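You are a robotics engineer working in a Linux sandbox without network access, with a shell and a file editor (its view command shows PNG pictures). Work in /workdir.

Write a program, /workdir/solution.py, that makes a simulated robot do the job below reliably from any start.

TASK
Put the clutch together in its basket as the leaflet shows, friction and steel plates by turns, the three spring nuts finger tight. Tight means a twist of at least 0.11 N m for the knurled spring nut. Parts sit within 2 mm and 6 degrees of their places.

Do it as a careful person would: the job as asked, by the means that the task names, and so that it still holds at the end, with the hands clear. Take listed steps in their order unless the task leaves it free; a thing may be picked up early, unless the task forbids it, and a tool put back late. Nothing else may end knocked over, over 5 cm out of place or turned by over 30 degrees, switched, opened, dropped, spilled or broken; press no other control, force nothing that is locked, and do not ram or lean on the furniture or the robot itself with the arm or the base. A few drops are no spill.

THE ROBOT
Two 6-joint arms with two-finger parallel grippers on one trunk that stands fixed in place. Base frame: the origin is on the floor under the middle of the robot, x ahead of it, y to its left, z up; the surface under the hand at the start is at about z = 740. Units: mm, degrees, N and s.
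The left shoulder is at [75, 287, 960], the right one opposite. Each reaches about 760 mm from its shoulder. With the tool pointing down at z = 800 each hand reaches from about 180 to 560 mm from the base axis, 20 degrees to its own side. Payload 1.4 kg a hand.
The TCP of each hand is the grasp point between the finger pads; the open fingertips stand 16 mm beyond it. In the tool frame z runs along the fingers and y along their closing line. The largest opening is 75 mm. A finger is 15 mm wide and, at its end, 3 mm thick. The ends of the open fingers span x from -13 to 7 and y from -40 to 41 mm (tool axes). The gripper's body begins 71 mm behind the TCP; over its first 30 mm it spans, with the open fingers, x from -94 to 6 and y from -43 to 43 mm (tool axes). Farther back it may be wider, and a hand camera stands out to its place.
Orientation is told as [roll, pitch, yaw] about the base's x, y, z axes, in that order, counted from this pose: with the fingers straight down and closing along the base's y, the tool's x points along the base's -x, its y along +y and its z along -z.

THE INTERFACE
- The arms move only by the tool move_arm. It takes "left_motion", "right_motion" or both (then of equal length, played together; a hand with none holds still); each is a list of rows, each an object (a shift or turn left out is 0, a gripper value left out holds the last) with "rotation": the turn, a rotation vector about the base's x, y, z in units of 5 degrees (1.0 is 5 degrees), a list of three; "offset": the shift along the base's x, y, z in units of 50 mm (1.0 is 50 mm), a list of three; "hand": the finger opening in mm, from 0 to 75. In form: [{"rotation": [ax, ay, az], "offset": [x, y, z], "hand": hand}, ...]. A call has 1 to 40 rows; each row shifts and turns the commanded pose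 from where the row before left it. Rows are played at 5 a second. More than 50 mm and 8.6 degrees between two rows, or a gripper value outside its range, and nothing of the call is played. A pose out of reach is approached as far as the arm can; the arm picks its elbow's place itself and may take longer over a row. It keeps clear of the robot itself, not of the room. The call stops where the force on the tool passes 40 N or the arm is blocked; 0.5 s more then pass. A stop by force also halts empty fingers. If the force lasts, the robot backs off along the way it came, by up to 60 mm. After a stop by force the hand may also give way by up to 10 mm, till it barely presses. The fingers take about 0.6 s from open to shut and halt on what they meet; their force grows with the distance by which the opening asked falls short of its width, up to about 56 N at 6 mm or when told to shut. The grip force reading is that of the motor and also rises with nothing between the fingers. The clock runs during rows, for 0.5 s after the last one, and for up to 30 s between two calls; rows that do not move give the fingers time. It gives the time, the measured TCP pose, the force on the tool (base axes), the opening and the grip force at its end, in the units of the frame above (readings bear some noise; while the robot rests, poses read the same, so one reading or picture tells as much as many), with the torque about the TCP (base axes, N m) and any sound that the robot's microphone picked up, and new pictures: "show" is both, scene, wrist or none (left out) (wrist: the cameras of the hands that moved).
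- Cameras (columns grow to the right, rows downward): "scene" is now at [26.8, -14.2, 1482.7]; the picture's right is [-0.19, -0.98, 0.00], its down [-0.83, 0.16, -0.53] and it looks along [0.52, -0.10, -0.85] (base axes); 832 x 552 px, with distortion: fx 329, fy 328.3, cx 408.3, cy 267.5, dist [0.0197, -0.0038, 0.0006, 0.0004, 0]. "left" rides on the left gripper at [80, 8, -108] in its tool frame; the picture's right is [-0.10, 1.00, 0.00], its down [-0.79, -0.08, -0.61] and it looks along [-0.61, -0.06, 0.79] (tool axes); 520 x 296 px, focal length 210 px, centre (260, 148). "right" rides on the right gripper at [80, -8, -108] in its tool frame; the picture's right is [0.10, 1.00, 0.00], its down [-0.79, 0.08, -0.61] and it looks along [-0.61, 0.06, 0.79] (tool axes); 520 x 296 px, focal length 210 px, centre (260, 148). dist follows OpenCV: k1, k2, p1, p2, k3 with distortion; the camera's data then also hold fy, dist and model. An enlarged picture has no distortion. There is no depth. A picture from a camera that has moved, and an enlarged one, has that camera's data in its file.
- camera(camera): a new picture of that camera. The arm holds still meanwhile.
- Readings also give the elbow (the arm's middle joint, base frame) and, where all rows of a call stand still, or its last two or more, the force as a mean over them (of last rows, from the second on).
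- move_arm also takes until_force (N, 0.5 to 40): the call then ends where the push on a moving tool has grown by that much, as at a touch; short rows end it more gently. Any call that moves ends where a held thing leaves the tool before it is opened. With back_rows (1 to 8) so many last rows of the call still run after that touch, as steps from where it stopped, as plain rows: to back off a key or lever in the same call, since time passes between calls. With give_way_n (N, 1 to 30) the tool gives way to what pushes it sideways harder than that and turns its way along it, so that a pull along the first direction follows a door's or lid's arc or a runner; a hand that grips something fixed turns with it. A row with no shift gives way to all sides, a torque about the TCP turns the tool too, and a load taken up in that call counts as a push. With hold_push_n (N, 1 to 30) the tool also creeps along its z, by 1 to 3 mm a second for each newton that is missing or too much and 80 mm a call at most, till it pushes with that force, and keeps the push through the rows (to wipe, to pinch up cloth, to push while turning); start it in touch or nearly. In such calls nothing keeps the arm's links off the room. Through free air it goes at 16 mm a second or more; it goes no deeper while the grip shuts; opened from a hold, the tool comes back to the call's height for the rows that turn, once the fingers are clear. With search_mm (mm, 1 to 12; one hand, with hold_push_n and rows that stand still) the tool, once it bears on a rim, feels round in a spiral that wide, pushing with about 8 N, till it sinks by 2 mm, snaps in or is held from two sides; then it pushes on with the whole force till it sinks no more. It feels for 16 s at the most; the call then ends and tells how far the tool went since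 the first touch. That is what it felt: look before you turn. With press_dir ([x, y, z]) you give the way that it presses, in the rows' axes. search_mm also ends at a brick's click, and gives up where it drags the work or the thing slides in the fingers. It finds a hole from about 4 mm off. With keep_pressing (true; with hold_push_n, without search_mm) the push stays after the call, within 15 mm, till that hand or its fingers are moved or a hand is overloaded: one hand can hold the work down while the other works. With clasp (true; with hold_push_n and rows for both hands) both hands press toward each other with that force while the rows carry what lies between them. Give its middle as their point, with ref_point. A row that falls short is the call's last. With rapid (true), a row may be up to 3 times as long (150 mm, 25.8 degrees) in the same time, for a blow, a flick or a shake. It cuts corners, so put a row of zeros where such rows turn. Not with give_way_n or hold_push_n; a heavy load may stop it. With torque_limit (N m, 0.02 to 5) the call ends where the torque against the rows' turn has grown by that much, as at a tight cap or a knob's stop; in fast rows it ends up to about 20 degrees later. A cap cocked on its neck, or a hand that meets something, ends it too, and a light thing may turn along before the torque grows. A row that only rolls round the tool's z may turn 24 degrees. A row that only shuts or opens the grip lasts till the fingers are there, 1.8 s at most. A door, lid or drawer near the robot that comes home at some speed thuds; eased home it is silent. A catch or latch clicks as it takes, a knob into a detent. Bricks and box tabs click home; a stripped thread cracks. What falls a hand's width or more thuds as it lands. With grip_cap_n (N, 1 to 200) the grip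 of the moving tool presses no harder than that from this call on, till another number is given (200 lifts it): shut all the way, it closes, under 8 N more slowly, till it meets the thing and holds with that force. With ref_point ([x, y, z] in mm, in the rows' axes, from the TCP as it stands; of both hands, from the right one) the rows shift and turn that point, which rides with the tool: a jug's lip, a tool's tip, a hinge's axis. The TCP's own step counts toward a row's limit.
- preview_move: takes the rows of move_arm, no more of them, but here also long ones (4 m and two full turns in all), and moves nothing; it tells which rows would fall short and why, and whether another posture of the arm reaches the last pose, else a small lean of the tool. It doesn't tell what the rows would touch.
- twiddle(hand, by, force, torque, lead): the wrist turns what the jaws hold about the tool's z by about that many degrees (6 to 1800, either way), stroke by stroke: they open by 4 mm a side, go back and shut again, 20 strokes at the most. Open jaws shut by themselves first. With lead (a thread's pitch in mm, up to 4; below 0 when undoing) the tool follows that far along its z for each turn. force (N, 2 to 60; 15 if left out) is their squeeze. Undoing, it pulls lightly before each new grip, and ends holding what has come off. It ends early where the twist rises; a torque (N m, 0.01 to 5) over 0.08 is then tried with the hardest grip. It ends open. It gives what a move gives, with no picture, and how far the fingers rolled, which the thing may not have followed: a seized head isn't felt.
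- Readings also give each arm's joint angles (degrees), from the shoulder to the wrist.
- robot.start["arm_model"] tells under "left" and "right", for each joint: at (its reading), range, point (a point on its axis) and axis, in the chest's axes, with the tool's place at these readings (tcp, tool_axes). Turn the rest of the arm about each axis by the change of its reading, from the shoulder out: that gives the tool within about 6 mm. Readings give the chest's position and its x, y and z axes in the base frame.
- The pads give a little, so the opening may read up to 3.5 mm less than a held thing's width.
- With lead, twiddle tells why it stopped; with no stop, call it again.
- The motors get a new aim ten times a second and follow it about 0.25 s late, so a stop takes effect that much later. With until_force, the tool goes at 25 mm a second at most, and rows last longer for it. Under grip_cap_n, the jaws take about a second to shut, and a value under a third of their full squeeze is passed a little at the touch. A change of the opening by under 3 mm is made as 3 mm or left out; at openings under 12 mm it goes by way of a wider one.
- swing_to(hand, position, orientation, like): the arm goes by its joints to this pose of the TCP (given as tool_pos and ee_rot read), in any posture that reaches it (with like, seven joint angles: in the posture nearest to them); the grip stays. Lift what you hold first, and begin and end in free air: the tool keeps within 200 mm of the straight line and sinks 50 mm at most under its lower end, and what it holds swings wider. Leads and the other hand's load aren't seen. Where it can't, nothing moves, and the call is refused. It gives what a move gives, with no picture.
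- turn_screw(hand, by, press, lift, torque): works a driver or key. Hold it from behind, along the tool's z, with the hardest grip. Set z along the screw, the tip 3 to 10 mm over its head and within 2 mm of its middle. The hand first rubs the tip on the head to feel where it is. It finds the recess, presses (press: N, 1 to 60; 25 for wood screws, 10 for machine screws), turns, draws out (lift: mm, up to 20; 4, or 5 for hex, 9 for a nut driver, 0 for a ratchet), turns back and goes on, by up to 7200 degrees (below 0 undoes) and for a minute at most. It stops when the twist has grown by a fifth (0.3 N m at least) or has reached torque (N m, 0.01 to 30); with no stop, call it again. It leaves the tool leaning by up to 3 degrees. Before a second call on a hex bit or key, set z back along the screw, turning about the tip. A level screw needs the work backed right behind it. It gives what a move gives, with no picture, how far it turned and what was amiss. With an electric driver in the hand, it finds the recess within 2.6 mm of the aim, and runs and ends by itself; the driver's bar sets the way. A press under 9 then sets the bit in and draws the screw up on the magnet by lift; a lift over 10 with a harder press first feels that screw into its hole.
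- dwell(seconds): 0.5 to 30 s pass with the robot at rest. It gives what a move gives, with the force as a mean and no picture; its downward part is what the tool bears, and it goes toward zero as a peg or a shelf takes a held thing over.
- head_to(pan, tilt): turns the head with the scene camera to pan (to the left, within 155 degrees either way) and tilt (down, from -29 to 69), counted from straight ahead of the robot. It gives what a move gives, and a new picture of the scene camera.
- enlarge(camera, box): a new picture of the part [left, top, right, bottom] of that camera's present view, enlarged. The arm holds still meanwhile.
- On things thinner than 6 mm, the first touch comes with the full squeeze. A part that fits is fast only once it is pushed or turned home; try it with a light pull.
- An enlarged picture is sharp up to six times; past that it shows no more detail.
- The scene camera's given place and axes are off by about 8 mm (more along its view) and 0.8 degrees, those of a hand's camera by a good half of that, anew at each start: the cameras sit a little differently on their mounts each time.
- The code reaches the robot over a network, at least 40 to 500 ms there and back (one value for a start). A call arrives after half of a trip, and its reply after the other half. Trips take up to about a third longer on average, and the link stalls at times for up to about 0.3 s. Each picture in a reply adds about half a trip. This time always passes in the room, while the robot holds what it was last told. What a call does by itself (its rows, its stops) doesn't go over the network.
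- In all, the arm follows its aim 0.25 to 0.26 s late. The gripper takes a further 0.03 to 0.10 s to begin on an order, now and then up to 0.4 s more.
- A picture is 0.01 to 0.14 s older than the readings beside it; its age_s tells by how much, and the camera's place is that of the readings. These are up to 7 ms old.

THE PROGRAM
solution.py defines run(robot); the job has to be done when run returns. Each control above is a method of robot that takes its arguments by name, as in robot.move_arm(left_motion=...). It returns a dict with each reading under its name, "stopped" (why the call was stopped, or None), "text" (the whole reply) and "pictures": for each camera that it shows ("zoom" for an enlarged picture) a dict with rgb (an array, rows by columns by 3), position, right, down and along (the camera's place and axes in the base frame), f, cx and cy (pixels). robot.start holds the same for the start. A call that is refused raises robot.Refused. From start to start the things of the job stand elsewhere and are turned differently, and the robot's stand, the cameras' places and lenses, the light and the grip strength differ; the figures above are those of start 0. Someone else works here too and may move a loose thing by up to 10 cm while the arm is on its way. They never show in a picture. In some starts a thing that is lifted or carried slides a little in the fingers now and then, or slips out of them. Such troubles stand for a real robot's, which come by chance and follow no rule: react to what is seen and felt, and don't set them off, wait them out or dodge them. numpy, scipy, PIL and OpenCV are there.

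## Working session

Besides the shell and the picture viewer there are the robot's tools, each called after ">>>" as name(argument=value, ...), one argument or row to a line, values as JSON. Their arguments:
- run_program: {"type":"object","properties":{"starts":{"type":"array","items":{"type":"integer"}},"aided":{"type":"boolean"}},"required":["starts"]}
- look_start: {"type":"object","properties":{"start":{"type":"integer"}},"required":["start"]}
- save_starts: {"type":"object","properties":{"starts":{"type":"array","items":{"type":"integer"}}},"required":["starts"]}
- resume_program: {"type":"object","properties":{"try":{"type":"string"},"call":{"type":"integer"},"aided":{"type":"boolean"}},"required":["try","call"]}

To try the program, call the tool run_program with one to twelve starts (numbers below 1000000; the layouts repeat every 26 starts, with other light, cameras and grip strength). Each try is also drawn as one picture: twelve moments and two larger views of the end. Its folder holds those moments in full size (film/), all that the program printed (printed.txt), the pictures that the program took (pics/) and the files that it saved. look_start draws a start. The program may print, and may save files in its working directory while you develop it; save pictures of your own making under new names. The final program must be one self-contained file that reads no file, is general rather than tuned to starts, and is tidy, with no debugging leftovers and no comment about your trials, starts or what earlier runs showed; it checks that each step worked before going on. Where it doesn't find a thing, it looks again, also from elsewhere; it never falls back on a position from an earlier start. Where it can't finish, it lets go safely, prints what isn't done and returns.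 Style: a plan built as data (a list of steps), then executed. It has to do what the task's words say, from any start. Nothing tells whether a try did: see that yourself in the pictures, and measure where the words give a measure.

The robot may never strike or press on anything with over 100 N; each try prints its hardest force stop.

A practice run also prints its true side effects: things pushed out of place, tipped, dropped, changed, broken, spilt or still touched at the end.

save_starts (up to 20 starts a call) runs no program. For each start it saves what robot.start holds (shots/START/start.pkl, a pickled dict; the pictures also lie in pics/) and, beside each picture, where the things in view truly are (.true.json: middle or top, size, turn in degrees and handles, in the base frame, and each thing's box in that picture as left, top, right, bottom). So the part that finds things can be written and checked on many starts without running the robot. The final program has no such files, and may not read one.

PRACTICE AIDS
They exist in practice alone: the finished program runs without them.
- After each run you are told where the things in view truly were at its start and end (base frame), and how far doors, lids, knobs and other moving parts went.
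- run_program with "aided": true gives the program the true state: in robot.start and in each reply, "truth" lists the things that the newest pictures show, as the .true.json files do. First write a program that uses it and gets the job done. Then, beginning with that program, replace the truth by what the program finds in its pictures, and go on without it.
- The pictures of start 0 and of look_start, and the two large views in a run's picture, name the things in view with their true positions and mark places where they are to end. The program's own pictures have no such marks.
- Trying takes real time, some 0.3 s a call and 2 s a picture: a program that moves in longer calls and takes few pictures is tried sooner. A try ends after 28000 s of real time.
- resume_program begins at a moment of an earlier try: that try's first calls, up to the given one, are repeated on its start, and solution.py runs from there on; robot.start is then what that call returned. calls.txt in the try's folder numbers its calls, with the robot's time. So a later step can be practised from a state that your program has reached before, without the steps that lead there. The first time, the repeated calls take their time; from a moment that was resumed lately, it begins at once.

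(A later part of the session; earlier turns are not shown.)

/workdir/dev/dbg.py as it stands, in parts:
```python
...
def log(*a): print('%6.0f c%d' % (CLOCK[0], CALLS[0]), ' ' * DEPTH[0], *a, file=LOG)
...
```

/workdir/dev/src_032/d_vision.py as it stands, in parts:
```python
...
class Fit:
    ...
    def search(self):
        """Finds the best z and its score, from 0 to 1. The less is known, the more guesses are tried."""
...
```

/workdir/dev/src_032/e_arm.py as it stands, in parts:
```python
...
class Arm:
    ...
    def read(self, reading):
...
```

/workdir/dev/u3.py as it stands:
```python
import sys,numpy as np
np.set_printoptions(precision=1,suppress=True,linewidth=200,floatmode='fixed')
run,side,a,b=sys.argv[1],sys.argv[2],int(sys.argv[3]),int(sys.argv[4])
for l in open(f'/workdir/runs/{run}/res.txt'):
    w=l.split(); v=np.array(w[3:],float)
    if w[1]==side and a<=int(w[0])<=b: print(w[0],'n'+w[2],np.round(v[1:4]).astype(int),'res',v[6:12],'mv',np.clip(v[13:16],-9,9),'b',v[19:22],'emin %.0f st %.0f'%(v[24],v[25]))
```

View /workdir/runs/033_start9/film.png

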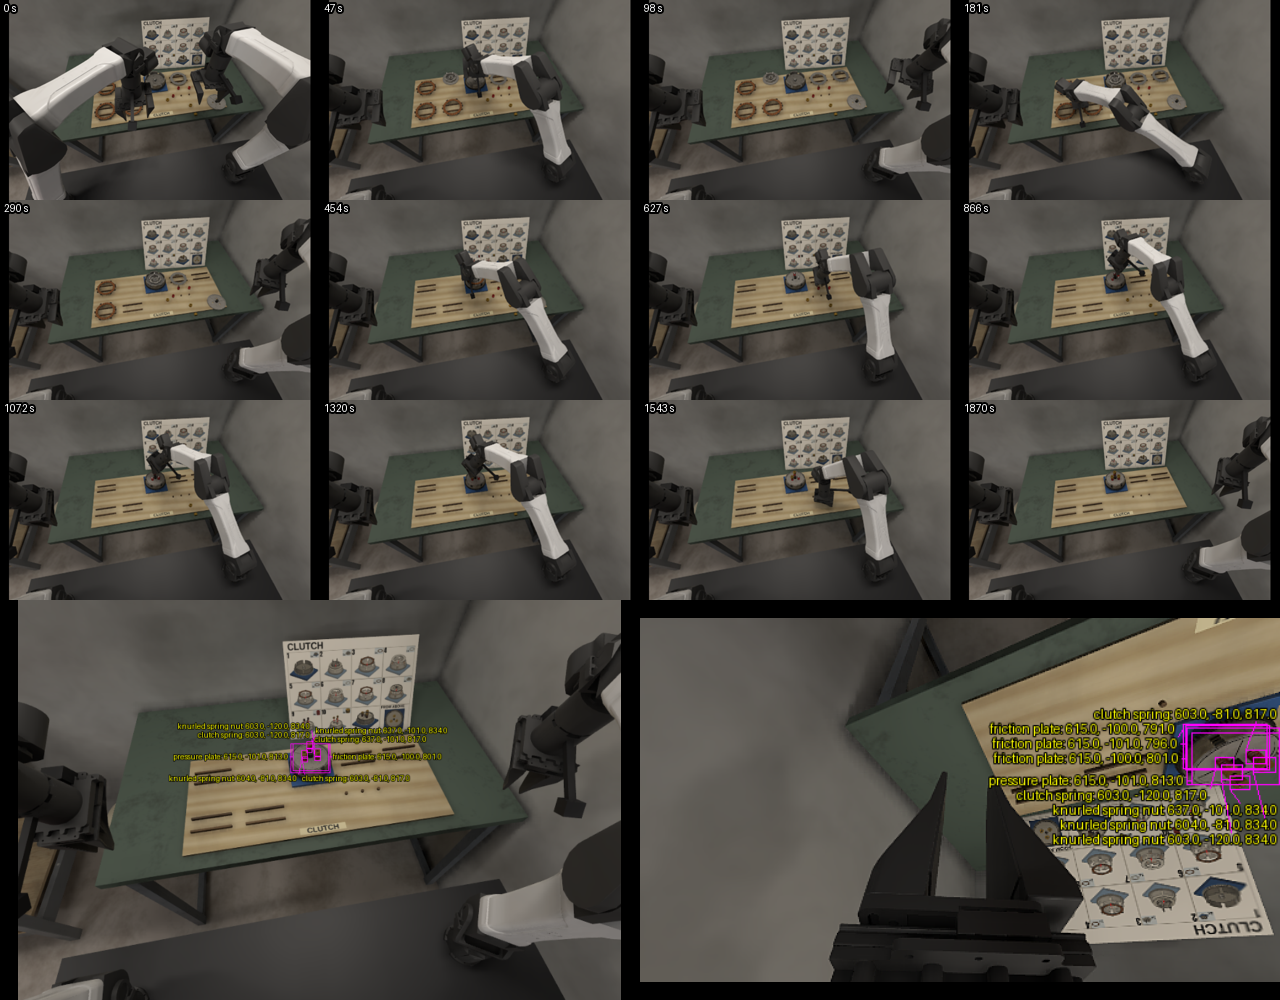

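```bash
cd /workdir; for r in runs/032_start*; do echo -n "$(basename $r): "; awk '/===== /{if(s)printf "%s | ", s; s=""} /firm_stroke \[/{m=""} /twist/{m=$4} /firm_stroke ->/{s=s" "m (($NF=="True")?"T":"")} END{print s}' $r/log.txt; done; grep "twist\|rise" runs/032_start8/log.txt | sed -n 1,28p | cut -c1-90
```

```text
032_start10:  0.167T 0.185T |  0.217T 0.277T |  0.264T 0.389T | 
032_start11:  0.214T 0.211T |  0.276T 0.238T |  0.192T 0.230T | 
032_start12:  0.256T 0.275T |  0.285T 0.384T |  0.241T 0.345T | 
032_start26:  0.205T 0.219T |  0.020 0.076 0.169T 0.221T |  0.047 0.025 0.051 0.241T 0.300T | 
032_start27:  0.288T 0.421T |  0.219T 0.309T |  0.069 0.042 -0.027 0.070 0.269T 0.349T | 
032_start28:  0.192T 0.265T |  0.212T 0.290T |  0.268T 0.339T | 
032_start29:  0.046 0.114 0.185 0.231T 0.227T |  0.035 0.024 0.164T 0.211T |  0.249T 0.253T | 
032_start30:  -0.007 0.111 0.171T 0.172T |  0.097 0.148T 0.108 0.148T 0.187T |  -0.015 0.013 0.158T 0.204T | 
032_start32:  0.206 0.299T 0.393T |  0.199 0.151T 0.247T |  0.284T 0.489T | 
032_start7:  0.301T 0.287T |  0.302T 0.362T |  0.326T 0.385T | 
032_start8:  0.258T 0.275T |  0.101 0.250T 0.335T |  0.157T 0.164T | 
032_start9:  0.257T 0.279T |  0.016 0.008 0.131 0.259T 0.262T | 
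   690 c527   rise 5.42 [-0.2  0.1  5.4 -0.1 -0.2 -0. ]
   717 c534   rise 4.56 [-0.2  0.1  4.6 -0.2 -0.  -0. ]
   744 c541   rise 3.59 [-0.2  0.1  3.6 -0.1  0.1 -0. ]
   772 c548   rise 2.73 [-0.2  0.1  2.7  0.   0.3 -0. ]
   802 c557   rise 1.83 [-0.2  0.1  1.8  0.1  0.5 -0. ]
   830 c564   rise 1.05 [-0.3  0.1  1.1  0.1  0.6 -0. ]
   858 c571   rise 0.35 [-0.3  0.1  0.4  0.2  0.7 -0. ]
   860 c572   twist 0.050 [0.05, 0.04, 0.07] 25.2
   861 c573   twist 0.039 [-0.02, -0.06, 0.15] 25.2
   863 c574   twist 0.099 [-0.07, -0.15, 0.14] 25.2
   864 c575   twist 0.102 [0.09, -0.01, 0.07] 25.2
   869 c578    twist 0.206 [0.06, 0.12, 0.15] 16.8
   871 c579    twist 0.258 [0.07, 0.02, 0.17] 16.8
   874 c583   rise 0.32 [-0.3  0.1  0.3  0.2  0.6 -0. ]
   878 c585    twist 0.275 [0.0, 0.07, 0.27] 16.5
   882 c591   rise 0.26 [-0.2  0.1  0.3  0.2  0.9 -0. ]
   973 c660   rise 7.98 [ 0.4 -0.1  8.   0.  -0.9  0. ]
  1002 c667   rise 4.40 [ 0.4 -0.   4.4 -0.  -1.   0. ]
  1029 c674   rise 3.12 [ 0.4 -0.1  3.1 -0.1 -1.   0. ]
  1057 c681   rise 2.15 [ 0.4 -0.   2.2 -0.1 -0.9  0. ]
  1085 c688   rise 1.23 [ 0.4  0.   1.2 -0.1 -0.9  0. ]
  1113 c695   rise 0.40 [ 0.4  0.   0.4 -0.1 -0.9  0. ]
  1123 c698   rise 0.05 [ 0.4  0.   0.1 -0.  -0.9  0. ]
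  1125 c699   twist 0.051 [0.09, 0.11, 0.13] 24.9
  1126 c700   twist 0.075 [-0.01, -0.02, 0.11] 24.9
  1127 c701   twist 0.117 [-0.05, -0.09, 0.11] 24.9
  1129 c702   twist 0.127 [0.0, -0.03, 0.08] 24.9
  1134 c705    twist 0.028 [0.08, 0.25, 0.13] 16.8
```

```bash
cd /workdir; grep -B16 -A3 "does not go in" runs/032_start9/log.txt | grep -v " fit " | cut -c1-170; awk '/===== put on spring 3/{f=1} f' runs/032_start9/log.txt | grep -v " fit " | head -24 | cut -c1-150;  awk '/===== screw on nut 2/{f=1} f' runs/032_start7/log.txt | grep -B6 -A6 STOPPED | cut -c1-150
```

```text
   762 c512   aligned spring [-0.4 -1.   0.6  0.   0.  -0.1]
   762 c512   feel [  0.4   1.  -14.6  -0.   -0.    0.1] (1.0, 1.5, 0.0)
   770 c515   feel [ -2.8  -2.9 -12.4  -0.1   0.8   0.5] (1.0, 1.5, 0.0)
   778 c518   feel [ -4.2  -4.9 -12.3  -0.7   1.4  -0.5] (1.0, 1.5, 0.0)
   786 c521   feel [ -5.8  -4.6 -12.2  -0.6   1.3  -0.3] (1.0, 1.5, 0.0)
   795 c524   worked False [ 2.4  1.6 12.3  1.  -1.9  0.1] in hand [-1.2 -0.   0.7 -0.2 -0.1 -0.1]
   799 c525   !! set_in Mishap the spring does not go in
   799 c525  clear
   800 c526   lay_down right False
   808 c531    feel [ 0.4  0.9 -7.5 -0.  -0.4  0.1] (1.5, 0.0, 0.0, 14)
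   684 c461  ===== put on spring 3
   684 c461  take Move(1.4 spring(555.0 -301.0 751.2 | -0.0 lean 0.0) right tilt 28 open 27 gc 0.0)
   697 c463   anchor jump [-1.4  0.6 -5.5 -0.   0.7  0. ]
   704 c468   aligned fingers [ 0.1  0.5 -0.5 -0.   0.8  0.2]
   713 c475   aligned fingers [-1.4 -0.6  0.3 -0.3  0.3 -0.2]
   716 c476   grip (0,) 13.9 57.2
   718 c478  take -> True
   718 c478  set_in right grip [. . .]
   734 c494   aligned spring [ 0.9 -0.2  0.4 -0.5 -0.3 -0.3]
   734 c494   feel [ -0.8  -0.  -14.4   0.5   0.3   0.3] (1.0, 1.5, 0.0)
   742 c497   worked False [-2.2 -1.8 -9.5 -0.3  0.8 -0.1] in hand [-1.4  0.1  0.9 -0.6 -0.6  0.1]
   748 c505   aligned spring [ 0.2 -0.2  0.2  0.3  0.1 -0.2]
   748 c505   feel [ -0.2   0.4 -14.2  -0.3  -0.1   0.2] (1.0, 1.5, 0.0)
   756 c508   worked False [-2.  -1.8 -7.4 -0.2  0.6 -0.2] in hand [-1.4  0.   0.9 -0.5 -1.   0.1]
   762 c512   aligned spring [-0.4 -1.   0.6  0.   0.  -0.1]
   762 c512   feel [  0.4   1.  -14.6  -0.   -0.    0.1] (1.0, 1.5, 0.0)
   770 c515   feel [ -2.8  -2.9 -12.4  -0.1   0.8   0.5] (1.0, 1.5, 0.0)
   778 c518   feel [ -4.2  -4.9 -12.3  -0.7   1.4  -0.5] (1.0, 1.5, 0.0)
   786 c521   feel [ -5.8  -4.6 -12.2  -0.6   1.3  -0.3] (1.0, 1.5, 0.0)
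   795 c524   worked False [ 2.4  1.6 12.3  1.  -1.9  0.1] in hand [-1.2 -0.   0.7 -0.2 -0.1 -0.1]
   799 c525   !! set_in Mishap the spring does not go in
   799 c525  clear
   800 c526   lay_down right False
   808 c531    feel [ 0.4  0.9 -7.5 -0.  -0.4  0.1] (1.5, 0.0, 0.0, 14)
  1138 c708   fit 302 z 2.1 0.1s nut 0.58 n127 [ 0.2 -1.6  0.3  0.1  0.3 -0. ]
  1142 c713   fit 303 z 2.1 0.1s nut 0.64 n127 [-0.4 -1.8  0.3  0.  -0.8  0.1]
  1146 c718   fit 304 z 1.5 0.1s nut 0.65 n127 [ 0.1 -1.1  0.2  0.1  0.1 -0. ]
  1149 c720   aligned fingers [ 0.2  0.3 -0.7  0.4 -0.   0.3]
  1177 c727   fit 305 z 3.9 0.5s nut 0.64 n120 [-3.4 -4.5 -2.2  0.1 -0.2 -0.4] basket 0.38 n161 [-3.4 -0.5 -1.  -0.2 -0.1 -0.8] hub 0.30 n16 [-3.1 -0.
  1177 c727   rise 9.45 [-2.8 -0.4  9.5  0.4 -1.   0.5]
  1201 c734   STOPPED stopped in row 9 (left hand): the held thing left the tool; the commanded pose is now the measured one
  1202 c735   grip (25.0,) 25.2 0.1
  1202 c736   fit 306 z 3.0 0.2s nut 0.60 n128 [ 0.  -4.8  2.1 -0.6 -0.6  0.3] basket 0.36 n164 [-0.1 -3.8  2.3 -0.4  0.1  0.3]
  1202 c736   rise 8.21 [-2.4 -0.3  8.2  0.2 -1.   0.4]
  1211 c740   fit 307 z 5.4 0.2s nut 0.59 n127 [-0.5 -5.2 -0.2  1.3  2.  -0.7] basket 0.50 n163 [-0.5 -3.2 -1.8  1.6 -0.1 -0. ]
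  1211 c740   rise 5.73 [-2.5 -0.2  5.7  0.2 -1.2  0.6]
  1243 c751   fit 308 z 1.4 0.2s nut 0.61 n127 [ 0.4 -1.3  0.1  0.   0.3 -0.2] basket 0.60 n131 [ 0.5 -0.4  0.2 -0.1  0.  -0.1]
```

```bash
cd /workdir; awk '/===== screw on nut 2/{f=1} /===== screw on nut 3/{f=0} f' runs/032_start30/log.txt | grep "twist\|rise\|grip (0" | tail -32 | cut -c1-80; echo; awk '/===== screw on nut 2/{f=1} /===== screw on nut 3/{f=0} f' runs/032_start7/log.txt | sed -n '22,50p' | cut -c1-210
```

```text
   898 c602   grip (0,) 16.3 57.0
   965 c647   rise 4.82 [-0.3  0.   4.8 -0.1  0.1  0. ]
   993 c654   rise 3.95 [-0.2  0.   3.9 -0.2  0.2  0. ]
  1020 c661   rise 2.95 [-0.2 -0.   3.  -0.2  0.2  0. ]
  1048 c668   rise 2.07 [-0.2 -0.   2.1 -0.2  0.3  0. ]
  1076 c675   rise 1.19 [-0.2 -0.   1.2 -0.2  0.3  0. ]
  1104 c682   rise 0.29 [-0.2 -0.1  0.3 -0.2  0.3  0. ]
  1106 c683   twist -0.040 [0.0, 0.1, 0.1] 24.8
  1108 c684   twist 0.040 [-0.01, 0.17, 0.13] 24.8
  1109 c685   twist 0.024 [-0.01, 0.04, 0.13] 24.8
  1110 c686   twist 0.050 [0.09, -0.04, 0.15] 24.8
  1114 c688    grip (0, 50.0) 16.7 41.9
  1116 c689    twist 0.084 [-0.12, 0.19, 0.11] 16.7
  1117 c690    twist 0.105 [-0.14, -0.07, 0.13] 16.7
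  1119 c691    twist 0.060 [0.04, -0.08, 0.06] 16.7
  1120 c692    twist 0.097 [0.03, -0.06, 0.1] 16.7
  1124 c696   rise 0.25 [-0.2 -0.1  0.2 -0.3  0.3  0. ]
  1126 c697    grip (0, 50.0) 16.7 51.1
  1127 c698    twist 0.148 [-0.19, -0.02, 0.09] 16.7
  1131 c702   rise 0.19 [-0.2 -0.1  0.2 -0.3  0.3  0. ]
  1132 c703    grip (0, 50.0) 16.5 42.4
  1134 c704    twist 0.077 [-0.05, 0.12, 0.11] 16.5
  1135 c705    twist 0.052 [-0.06, 0.25, 0.15] 16.5
  1136 c706    twist 0.062 [0.16, -0.08, 0.17] 16.5
  1138 c707    twist 0.108 [0.18, -0.08, 0.21] 16.5
  1142 c711   rise 0.13 [-0.2 -0.1  0.1 -0.3  0.3  0. ]
  1144 c712    grip (0, 50.0) 16.5 40.6
  1146 c713    twist 0.148 [-0.08, 0.21, 0.27] 16.5
  1149 c717   rise 0.11 [-0.2 -0.1  0.1 -0.3  0.3  0. ]
  1151 c718    grip (0, 50.0) 16.7 49.8
  1152 c719    twist 0.187 [-0.06, 0.11, 0.25] 16.7
  1155 c723   rise 0.07 [-0.2 -0.2  0.1 -0.3  0.4  0. ]

  1101 c681   fit 290 z 0.4 0.1s nut 0.59 n90 [-0.   0.  -0.  -0.1  0.  -0. ]
  1101 c682   fit 291 z 0.4 0.1s basket 0.56 n161 [-0.  -0.1  0.   0.   0.  -0.1] hub 0.48 n16 [-0.  -0.1  0.  -0.  -0.  -0.1]
  1101 c682   aligned nut [ 0.5 -0.3  1.1 -0.3 -0.5 -0.1]
  1101 c682   feel [-0.4  0.2 -6.4  0.3  0.5  0.1] (1.2, 2.2, 0.0)
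  1109 c684   fit 292 z 1.2 0.1s nut 0.65 n90 [ 0.   0.  -0.1 -0.4  0.   0.1]
  1109 c685   fit 293 z 0.3 0.2s basket 0.57 n162 [ 0.4  0.   0.3  0.  -0.   0. ]
  1109 c685   worked True [-0.6  0.5 -0.  -0.1 -0.4 -0. ] in hand [-0.8  0.2  0.9 -0.7 -0.8  0.3]
  1109 c685  start_thread left
  1111 c686  let_go left hub(607.8 4.8 784.9 | 0.0 lean 0.4)
  1115 c688   grip (22.1,) 22.6 0.1
  1118 c690  inspect left screw on nut 2 (596.2 24.9 833.3 | -0.0 lean 0.0)
  1118 c691   fit 294 z 6.5 0.3s basket 0.51 n184 [ -8.  -13.6  -6.    2.   -0.5  -1. ] hub 0.30 n21 [ -7.3 -13.3  -4.8   2.   -0.4  -1. ]
  1118 c692   best of 4 nut 0.52 (602.2 25.6 846.4 | -3.0 lean 1.2) 0.6s
  1118 c692   fit 295 z 6.5 0.1s nut 0.52 n128 [ 5.7  7.  -0.  -1.4 -2.5  1.7]
  1118 c692  inspect -> nut(601.9 25.7 846.5 | -2.9 lean 1.5)
  1118 c692  LIES [ 3.3  1.  19.4 -0.4 -2.4 -0. ] 0.52
  1118 c692  run
  1127 c695   fit 296 z 2.8 0.2s nut 0.16 n127 [-0.5 -3.2 -1.2  0.5 -0.2 -0.8]
  1127 c695   fit 297 z 3.9 0.1s nut 0.49 n101 [ -1.4 -12.6  -6.9  -0.4   0.2   0.7]
  1129 c697   fit 298 z 3.4 0.2s nut 0.19 n127 [-0.  -3.6 -1.7  0.5  1.9 -0.6]
  1129 c697   fit 299 z 2.6 0.1s nut 0.57 n127 [-0.2 -6.6  2.9  2.1  0.   0. ]
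  1133 c702   fit 300 z 2.6 0.1s nut 0.58 n127 [-1.3 -1.7 -0.7  0.1 -0.2 -0.1]
  1136 c706   fit 301 z 3.1 0.1s nut 0.56 n127 [ 0.6 -2.9  0.4  0.2 -0.   0. ]
  1136 c706   aligned fingers [ 0.6 -0.   2.2 -0.5 -1.5 -0.2]
  1138 c708   fit 302 z 2.1 0.1s nut 0.58 n127 [ 0.2 -1.6  0.3  0.1  0.3 -0. ]
  1142 c713   fit 303 z 2.1 0.1s nut 0.64 n127 [-0.4 -1.8  0.3  0.  -0.8  0.1]
  1146 c718   fit 304 z 1.5 0.1s nut 0.65 n127 [ 0.1 -1.1  0.2  0.1  0.1 -0. ]
  1149 c720   aligned fingers [ 0.2  0.3 -0.7  0.4 -0.   0.3]
  1177 c727   fit 305 z 3.9 0.5s nut 0.64 n120 [-3.4 -4.5 -2.2  0.1 -0.2 -0.4] basket 0.38 n161 [-3.4 -0.5 -1.  -0.2 -0.1 -0.8] hub 0.30 n16 [-3.1 -0.6 -1.1 -0.2  0.9 -1. ]
```

```bash
cd /workdir; python dev/u3.py 032_start7 l 705 760; grep -h "anchor jump" runs/032_start*/log.txt | cut -c1-80 | head -30
```

```text
705 n1 [58 48 36] res [-0.1 -0.1 -0.2  0.7 -0.1 -0.1] mv [-0.1  0.1 -0.4] b [ 0.1  0.3 -0.1] emin 49 st 1
707 n4 [60 47 38] res [ 0.1 -1.2  0.8 -0.3  0.2 -0.5] mv [ 2.0 -1.4  1.2] b [ 0.1  0.3 -0.1] emin 46 st 1
709 n1 [61 48 36] res [ 0.1  0.2 -0.1  0.3 -0.4 -0.5] mv [ 0.4  1.3 -1.6] b [ 0.2  0.1 -0.2] emin 48 st 2
710 n1 [61 47 38] res [ 0.2 -0.1  1.0 -0.7 -0.1 -0.1] mv [ 0.1 -1.4  1.4] b [ 0.2 -0.1  0.0] emin 46 st 2
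711 n1 [61 46 37] res [ 0.0 -0.2  0.0 -0.2 -0.1  0.3] mv [-0.1 -1.2 -0.2] b [ 0.2 -0.2  0.0] emin 46 st 1
712 n1 [61 47 37] res [ 0.1 -0.1  0.1 -0.4 -0.5 -0.0] mv [ 0.0  1.5 -0.4] b [0.2 0.1 0.0] emin 47 st 1
714 n1 [61 47 37] res [ 0.0 -0.2  1.0 -0.7 -0.1 -0.1] mv [-0.0 -0.2  0.5] b [ 0.2 -0.1  0.0] emin 46 st 1
715 n1 [61 47 37] res [ 0.0 -0.0  0.0  0.7 -0.1  0.4] mv [ 0.2 -0.2 -0.5] b [ 0.2 -0.2  0.1] emin 47 st 1
716 n1 [61 47 37] res [ 0.0 -0.3  0.9 -0.4 -0.1  0.4] mv [-0.2  0.6 -0.4] b [ 0.2 -0.2  0.0] emin 46 st 0
717 n1 [61 47 37] res [-0.1 -0.2  1.6 -1.3 -0.2 -0.6] mv [-0.0 -0.1  0.4] b [ 0.2 -0.2  0.0] emin 46 st 2
719 n1 [61 47 37] res [ 0.1 -0.1  0.8 -0.3 -0.1  0.2] mv [ 0.1 -0.7 -0.1] b [ 0.2 -0.5  0.2] emin 46 st 2
720 n1 [61 47 37] res [-0.1 -0.1  0.4 -0.9 -0.1 -0.5] mv [0.0 0.0 0.6] b [ 0.2 -0.4  0.2] emin 46 st 1
721 n19 [58 51 33] res [-0.3 -0.7  0.2 -0.5 -0.7 -0.6] mv [-2.4  4.5 -4.2] b [ 0.2 -0.4  0.2] emin 51 st 8
722 n19 [58 52 33] res [-0.3 -1.0  0.8 -0.8 -0.6 -0.8] mv [-0.5  0.8 -0.3] b [ 0.1 -0.2  0.1] emin 51 st 8
723 n19 [58 52 33] res [-0.4 -1.1  1.2 -1.0 -0.8 -0.8] mv [-0.1  0.4 -0.2] b [ 0.1 -0.2  0.1] emin 51 st 8
724 n19 [58 52 33] res [-0.2 -0.8  0.6 -0.5 -0.5 -0.8] mv [ 0.4 -0.7  0.6] b [ 0.2 -0.3  0.2] emin 51 st 8
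725 n19 [58 51 33] res [-0.3 -0.8  0.4 -0.6 -0.6 -0.5] mv [-0.1 -0.1 -0.2] b [ 0.1 -0.3  0.1] emin 51 st 8
726 n19 [58 52 33] res [-0.4 -1.1  0.9 -0.8 -0.8 -0.7] mv [-0.4  0.7 -0.4] b [ 0.1 -0.1  0.0] emin 51 st 8
728 n1 [58 52 33] res [-0.2 -0.1 -0.8 -0.1  0.2 -0.5] mv [-0.0 -0.0 -0.0] b [ 0.1 -0.2  0.1] emin 53 st 1
729 n1 [58 53 33] res [-0.1 -0.0 -0.3 -0.1  0.3 -0.2] mv [0.1 0.7 0.0] b [ 0.1 -0.1  0.1] emin 53 st 1
730 n19 [57 54 31] res [-0.3 -0.8  0.5 -0.7 -0.6 -0.6] mv [-0.6  1.4 -1.7] b [ 0.1 -0.1  0.1] emin 53 st 8
731 n19 [57 55 30] res [-0.3 -1.2  1.6 -1.4 -0.5 -0.7] mv [-0.5  1.1 -0.6] b [ 0.1 -0.1  0.1] emin 53 st 8
732 n19 [57 54 32] res [-0.4 -0.8  0.3 -0.4 -0.8 -0.5] mv [ 0.7 -1.6  1.3] b [ 0.2 -0.3  0.3] emin 53 st 8
733 n19 [57 54 31] res [-0.3 -0.7  0.5 -0.5 -0.4 -0.3] mv [-0.1  0.2 -0.3] b [ 0.1 -0.1  0.1] emin 53 st 8
734 n19 [57 58 29] res [ -7.9  -1.5   4.5  -3.1 -35.0 -45.2] mv [-0.9  4.0 -2.7] b [ 0.1 -0.1  0.1] emin 53 st 8
737 n8 [57 55 30] res [-0.4 -1.2  1.6 -1.1 -0.7 -0.4] mv [ 0.8 -3.2  1.7] b [ 0.1 -0.1  0.1] emin 53 st 7
738 n1 [57 54 31] res [-0.2 -0.3  1.4 -1.3 -0.3 -0.4] mv [-0.2 -0.8  0.8] b [ 0.2 -0.3  0.2] emin 53 st 2
739 n19 [58 53 32] res [-0.3 -1.1  1.4 -1.2 -0.5 -0.5] mv [ 0.4 -0.8  0.8] b [ 0.2 -0.5  0.3] emin 52 st 7
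741 n1 [58 55 30] res [-0.1 -0.2  0.9 -0.8  0.3 -0.2] mv [-0.0  1.8 -2.1] b [ 0.2 -0.6  0.3] emin 54 st 1
742 n1 [57 55 31] res [-0.1 -0.2  1.9 -1.4 -0.1 -0.2] mv [-0.0 -0.5  1.1] b [ 0.2 -0.8  0.6] emin 53 st 3
743 n1 [58 53 31] res [-0.1 -0.1  0.8 -0.2 -0.1  0.5] mv [ 0.1 -1.2  0.4] b [ 0.2 -0.9  0.6] emin 53 st 2
744 n1 [58 54 31] res [-0.2 -0.1 -0.1 -0.4 -0.3 -0.2] mv [0.1 0.3 0.2] b [ 0.2 -0.7  0.6] emin 54 st 1
745 n19 [59 50 34] res [-0.4 -0.6 -0.2 -0.2 -0.6 -0.4] mv [ 1.4 -3.4  3.0] b [ 0.2 -0.6  0.6] emin 50 st 7
746 n19 [58 52 33] res [-0.3 -1.1  1.3 -1.4 -0.5 -0.5] mv [-1.0  2.2 -1.9] b [ 0.1 -0.4  0.4] emin 51 st 7
747 n19 [58 53 33] res [-0.4 -1.3  1.4 -0.9 -0.9 -0.6] mv [-0.1  0.1  0.3] b [ 0.1 -0.5  0.5] emin 51 st 7
748 n19 [58 53 32] res [-0.3 -1.5  1.7 -1.7 -0.6 -0.3] mv [-0.1  0.3 -0.9] b [ 0.2 -0.6  0.5] emin 51 st 8
749 n19 [58 52 33] res [-0.3 -1.1  1.2 -1.2 -0.6 -0.4] mv [ 0.5 -0.7  0.6] b [ 0.3 -0.8  0.6] emin 51 st 7
750 n19 [58 53 33] res [-0.3 -1.2  1.4 -1.0 -0.7 -0.4] mv [-0.3  0.4  0.1] b [ 0.3 -0.7  0.6] emin 51 st 7
752 n19 [58 53 32] res [-0.3 -1.3  1.6 -1.4 -0.5 -0.2] mv [-0.3  0.9 -1.2] b [ 0.3 -0.8  0.5] emin 52 st 7
753 n19 [58 53 32] res [-0.3 -1.1  1.0 -0.9 -0.7 -0.5] mv [ 0.3 -0.5  0.5] b [ 0.3 -0.8  0.6] emin 52 st 7
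754 n19 [58 54 31] res [-0.3 -1.5  2.0 -1.5 -0.5 -0.2] mv [-0.5  1.2 -0.8] b [ 0.3 -0.7  0.5] emin 52 st 7
755 n19 [58 53 32] res [-0.3 -1.0  0.7 -0.5 -0.7 -0.6] mv [ 0.6 -1.6  1.0] b [ 0.4 -0.9  0.6] emin 52 st 7
756 n19 [58 53 32] res [-0.2 -0.9  0.5 -0.2 -0.6 -0.2] mv [-0.0  0.1 -0.0] b [ 0.3 -0.7  0.4] emin 52 st 8
757 n19 [58 54 31] res [-0.2 -1.3  1.4 -0.9 -0.4 -0.3] mv [-0.6  1.4 -1.1] b [ 0.2 -0.4  0.1] emin 52 st 7
759 n19 [58 53 32] res [-0.3 -0.9  0.6 -0.2 -0.6 -0.2] mv [ 0.7 -0.9  0.7] b [ 0.3 -0.6  0.2] emin 53 st 7
760 n19 [58 54 31] res [-0.3 -1.0  1.1 -0.8 -0.4 -0.3] mv [-0.3  0.7 -0.9] b [ 0.2 -0.4  0.1] emin 53 st 7
    25 c15  anchor jump [-1.8  1.5 -8.6  0.5  0.6 -0. ]
   160 c84   anchor jump [-2.3 -0.3 -7.4 -0.3  0.7 -0.1]
   330 c175   anchor jump [-0.6 -0.4 -5.  -0.3  0.5  0. ]
   413 c297   anchor jump [-2.4  0.9 -5.6  0.2  0.6  0. ]
   160 c85   anchor jump [-2.9  0.3 -5.6  0.1  0.5 -0. ]
   660 c456   anchor jump [ 3.1 -0.5  7.2  0.5 -0.8 -0.2]
   167 c101   anchor jump [-1.   0.7 -7.8  0.2  0.7 -0.1]
   357 c250   anchor jump [-2.4 -2.4 -3.9 -0.3  0.4  0. ]
   466 c333   anchor jump [ 2.2  2.5  6.1  0.3 -0.8  0.1]
    24 c16  anchor jump [-2.5  0.8 -5.9  0.3  0.6  0.1]
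   120 c50   anchor jump [-3.   2.  -4.6  0.3  0.6  0.1]
   425 c237   anchor jump [-4.5  0.4 -5.8 -0.1  0.6  0. ]
   116 c72   anchor jump [-0.7 -0.1 -5.6 -0.3  0.6 -0. ]
  1429 c854  anchor jump [ 2.2 -2.1  4.7 -0.  -0.  -0.1]
   269 c187   anchor jump [ -3.3   1.6 -10.7   0.5   1.    0.1]
   411 c280   anchor jump [-4.3 -1.9 -9.3 -1.5  1.   0.2]
   425 c293   anchor jump [-2.7 -1.2 -5.8 -0.3  0.6  0.1]
  1074 c650   anchor jump [-2.3  4.  -4.2  0.6  0.5  0. ]
  1392 c801   anchor jump [-0.9  0.2 -5.1  0.4  0.3 -0.1]
  1449 c845   anchor jump [ 2.1  0.5  7.2  0.1 -0.6 -0.1]
   108 c50   anchor jump [-1.1 -0.1 -6.6  0.3  0.5  0. ]
   170 c86   anchor jump [ -6.1  -5.5 -15.1  -1.3   1.1   0.1]
   233 c140   anchor jump [-1.2 -0.1 -5.   0.1  0.5  0.1]
   388 c261   anchor jump [-2.2  0.2 -4.5 -0.1  0.6  0.1]
   614 c408   anchor jump [-3.  -0.6 -6.9 -0.1  0.9  0. ]
   697 c463   anchor jump [-1.4  0.6 -5.5 -0.   0.7  0. ]
  1198 c706   anchor jump [ -2.9   4.9 -11.6   0.8   0.6   0. ]
  1254 c747   anchor jump [ 3.9  2.4  6.9  0.4 -1.2  0. ]
```

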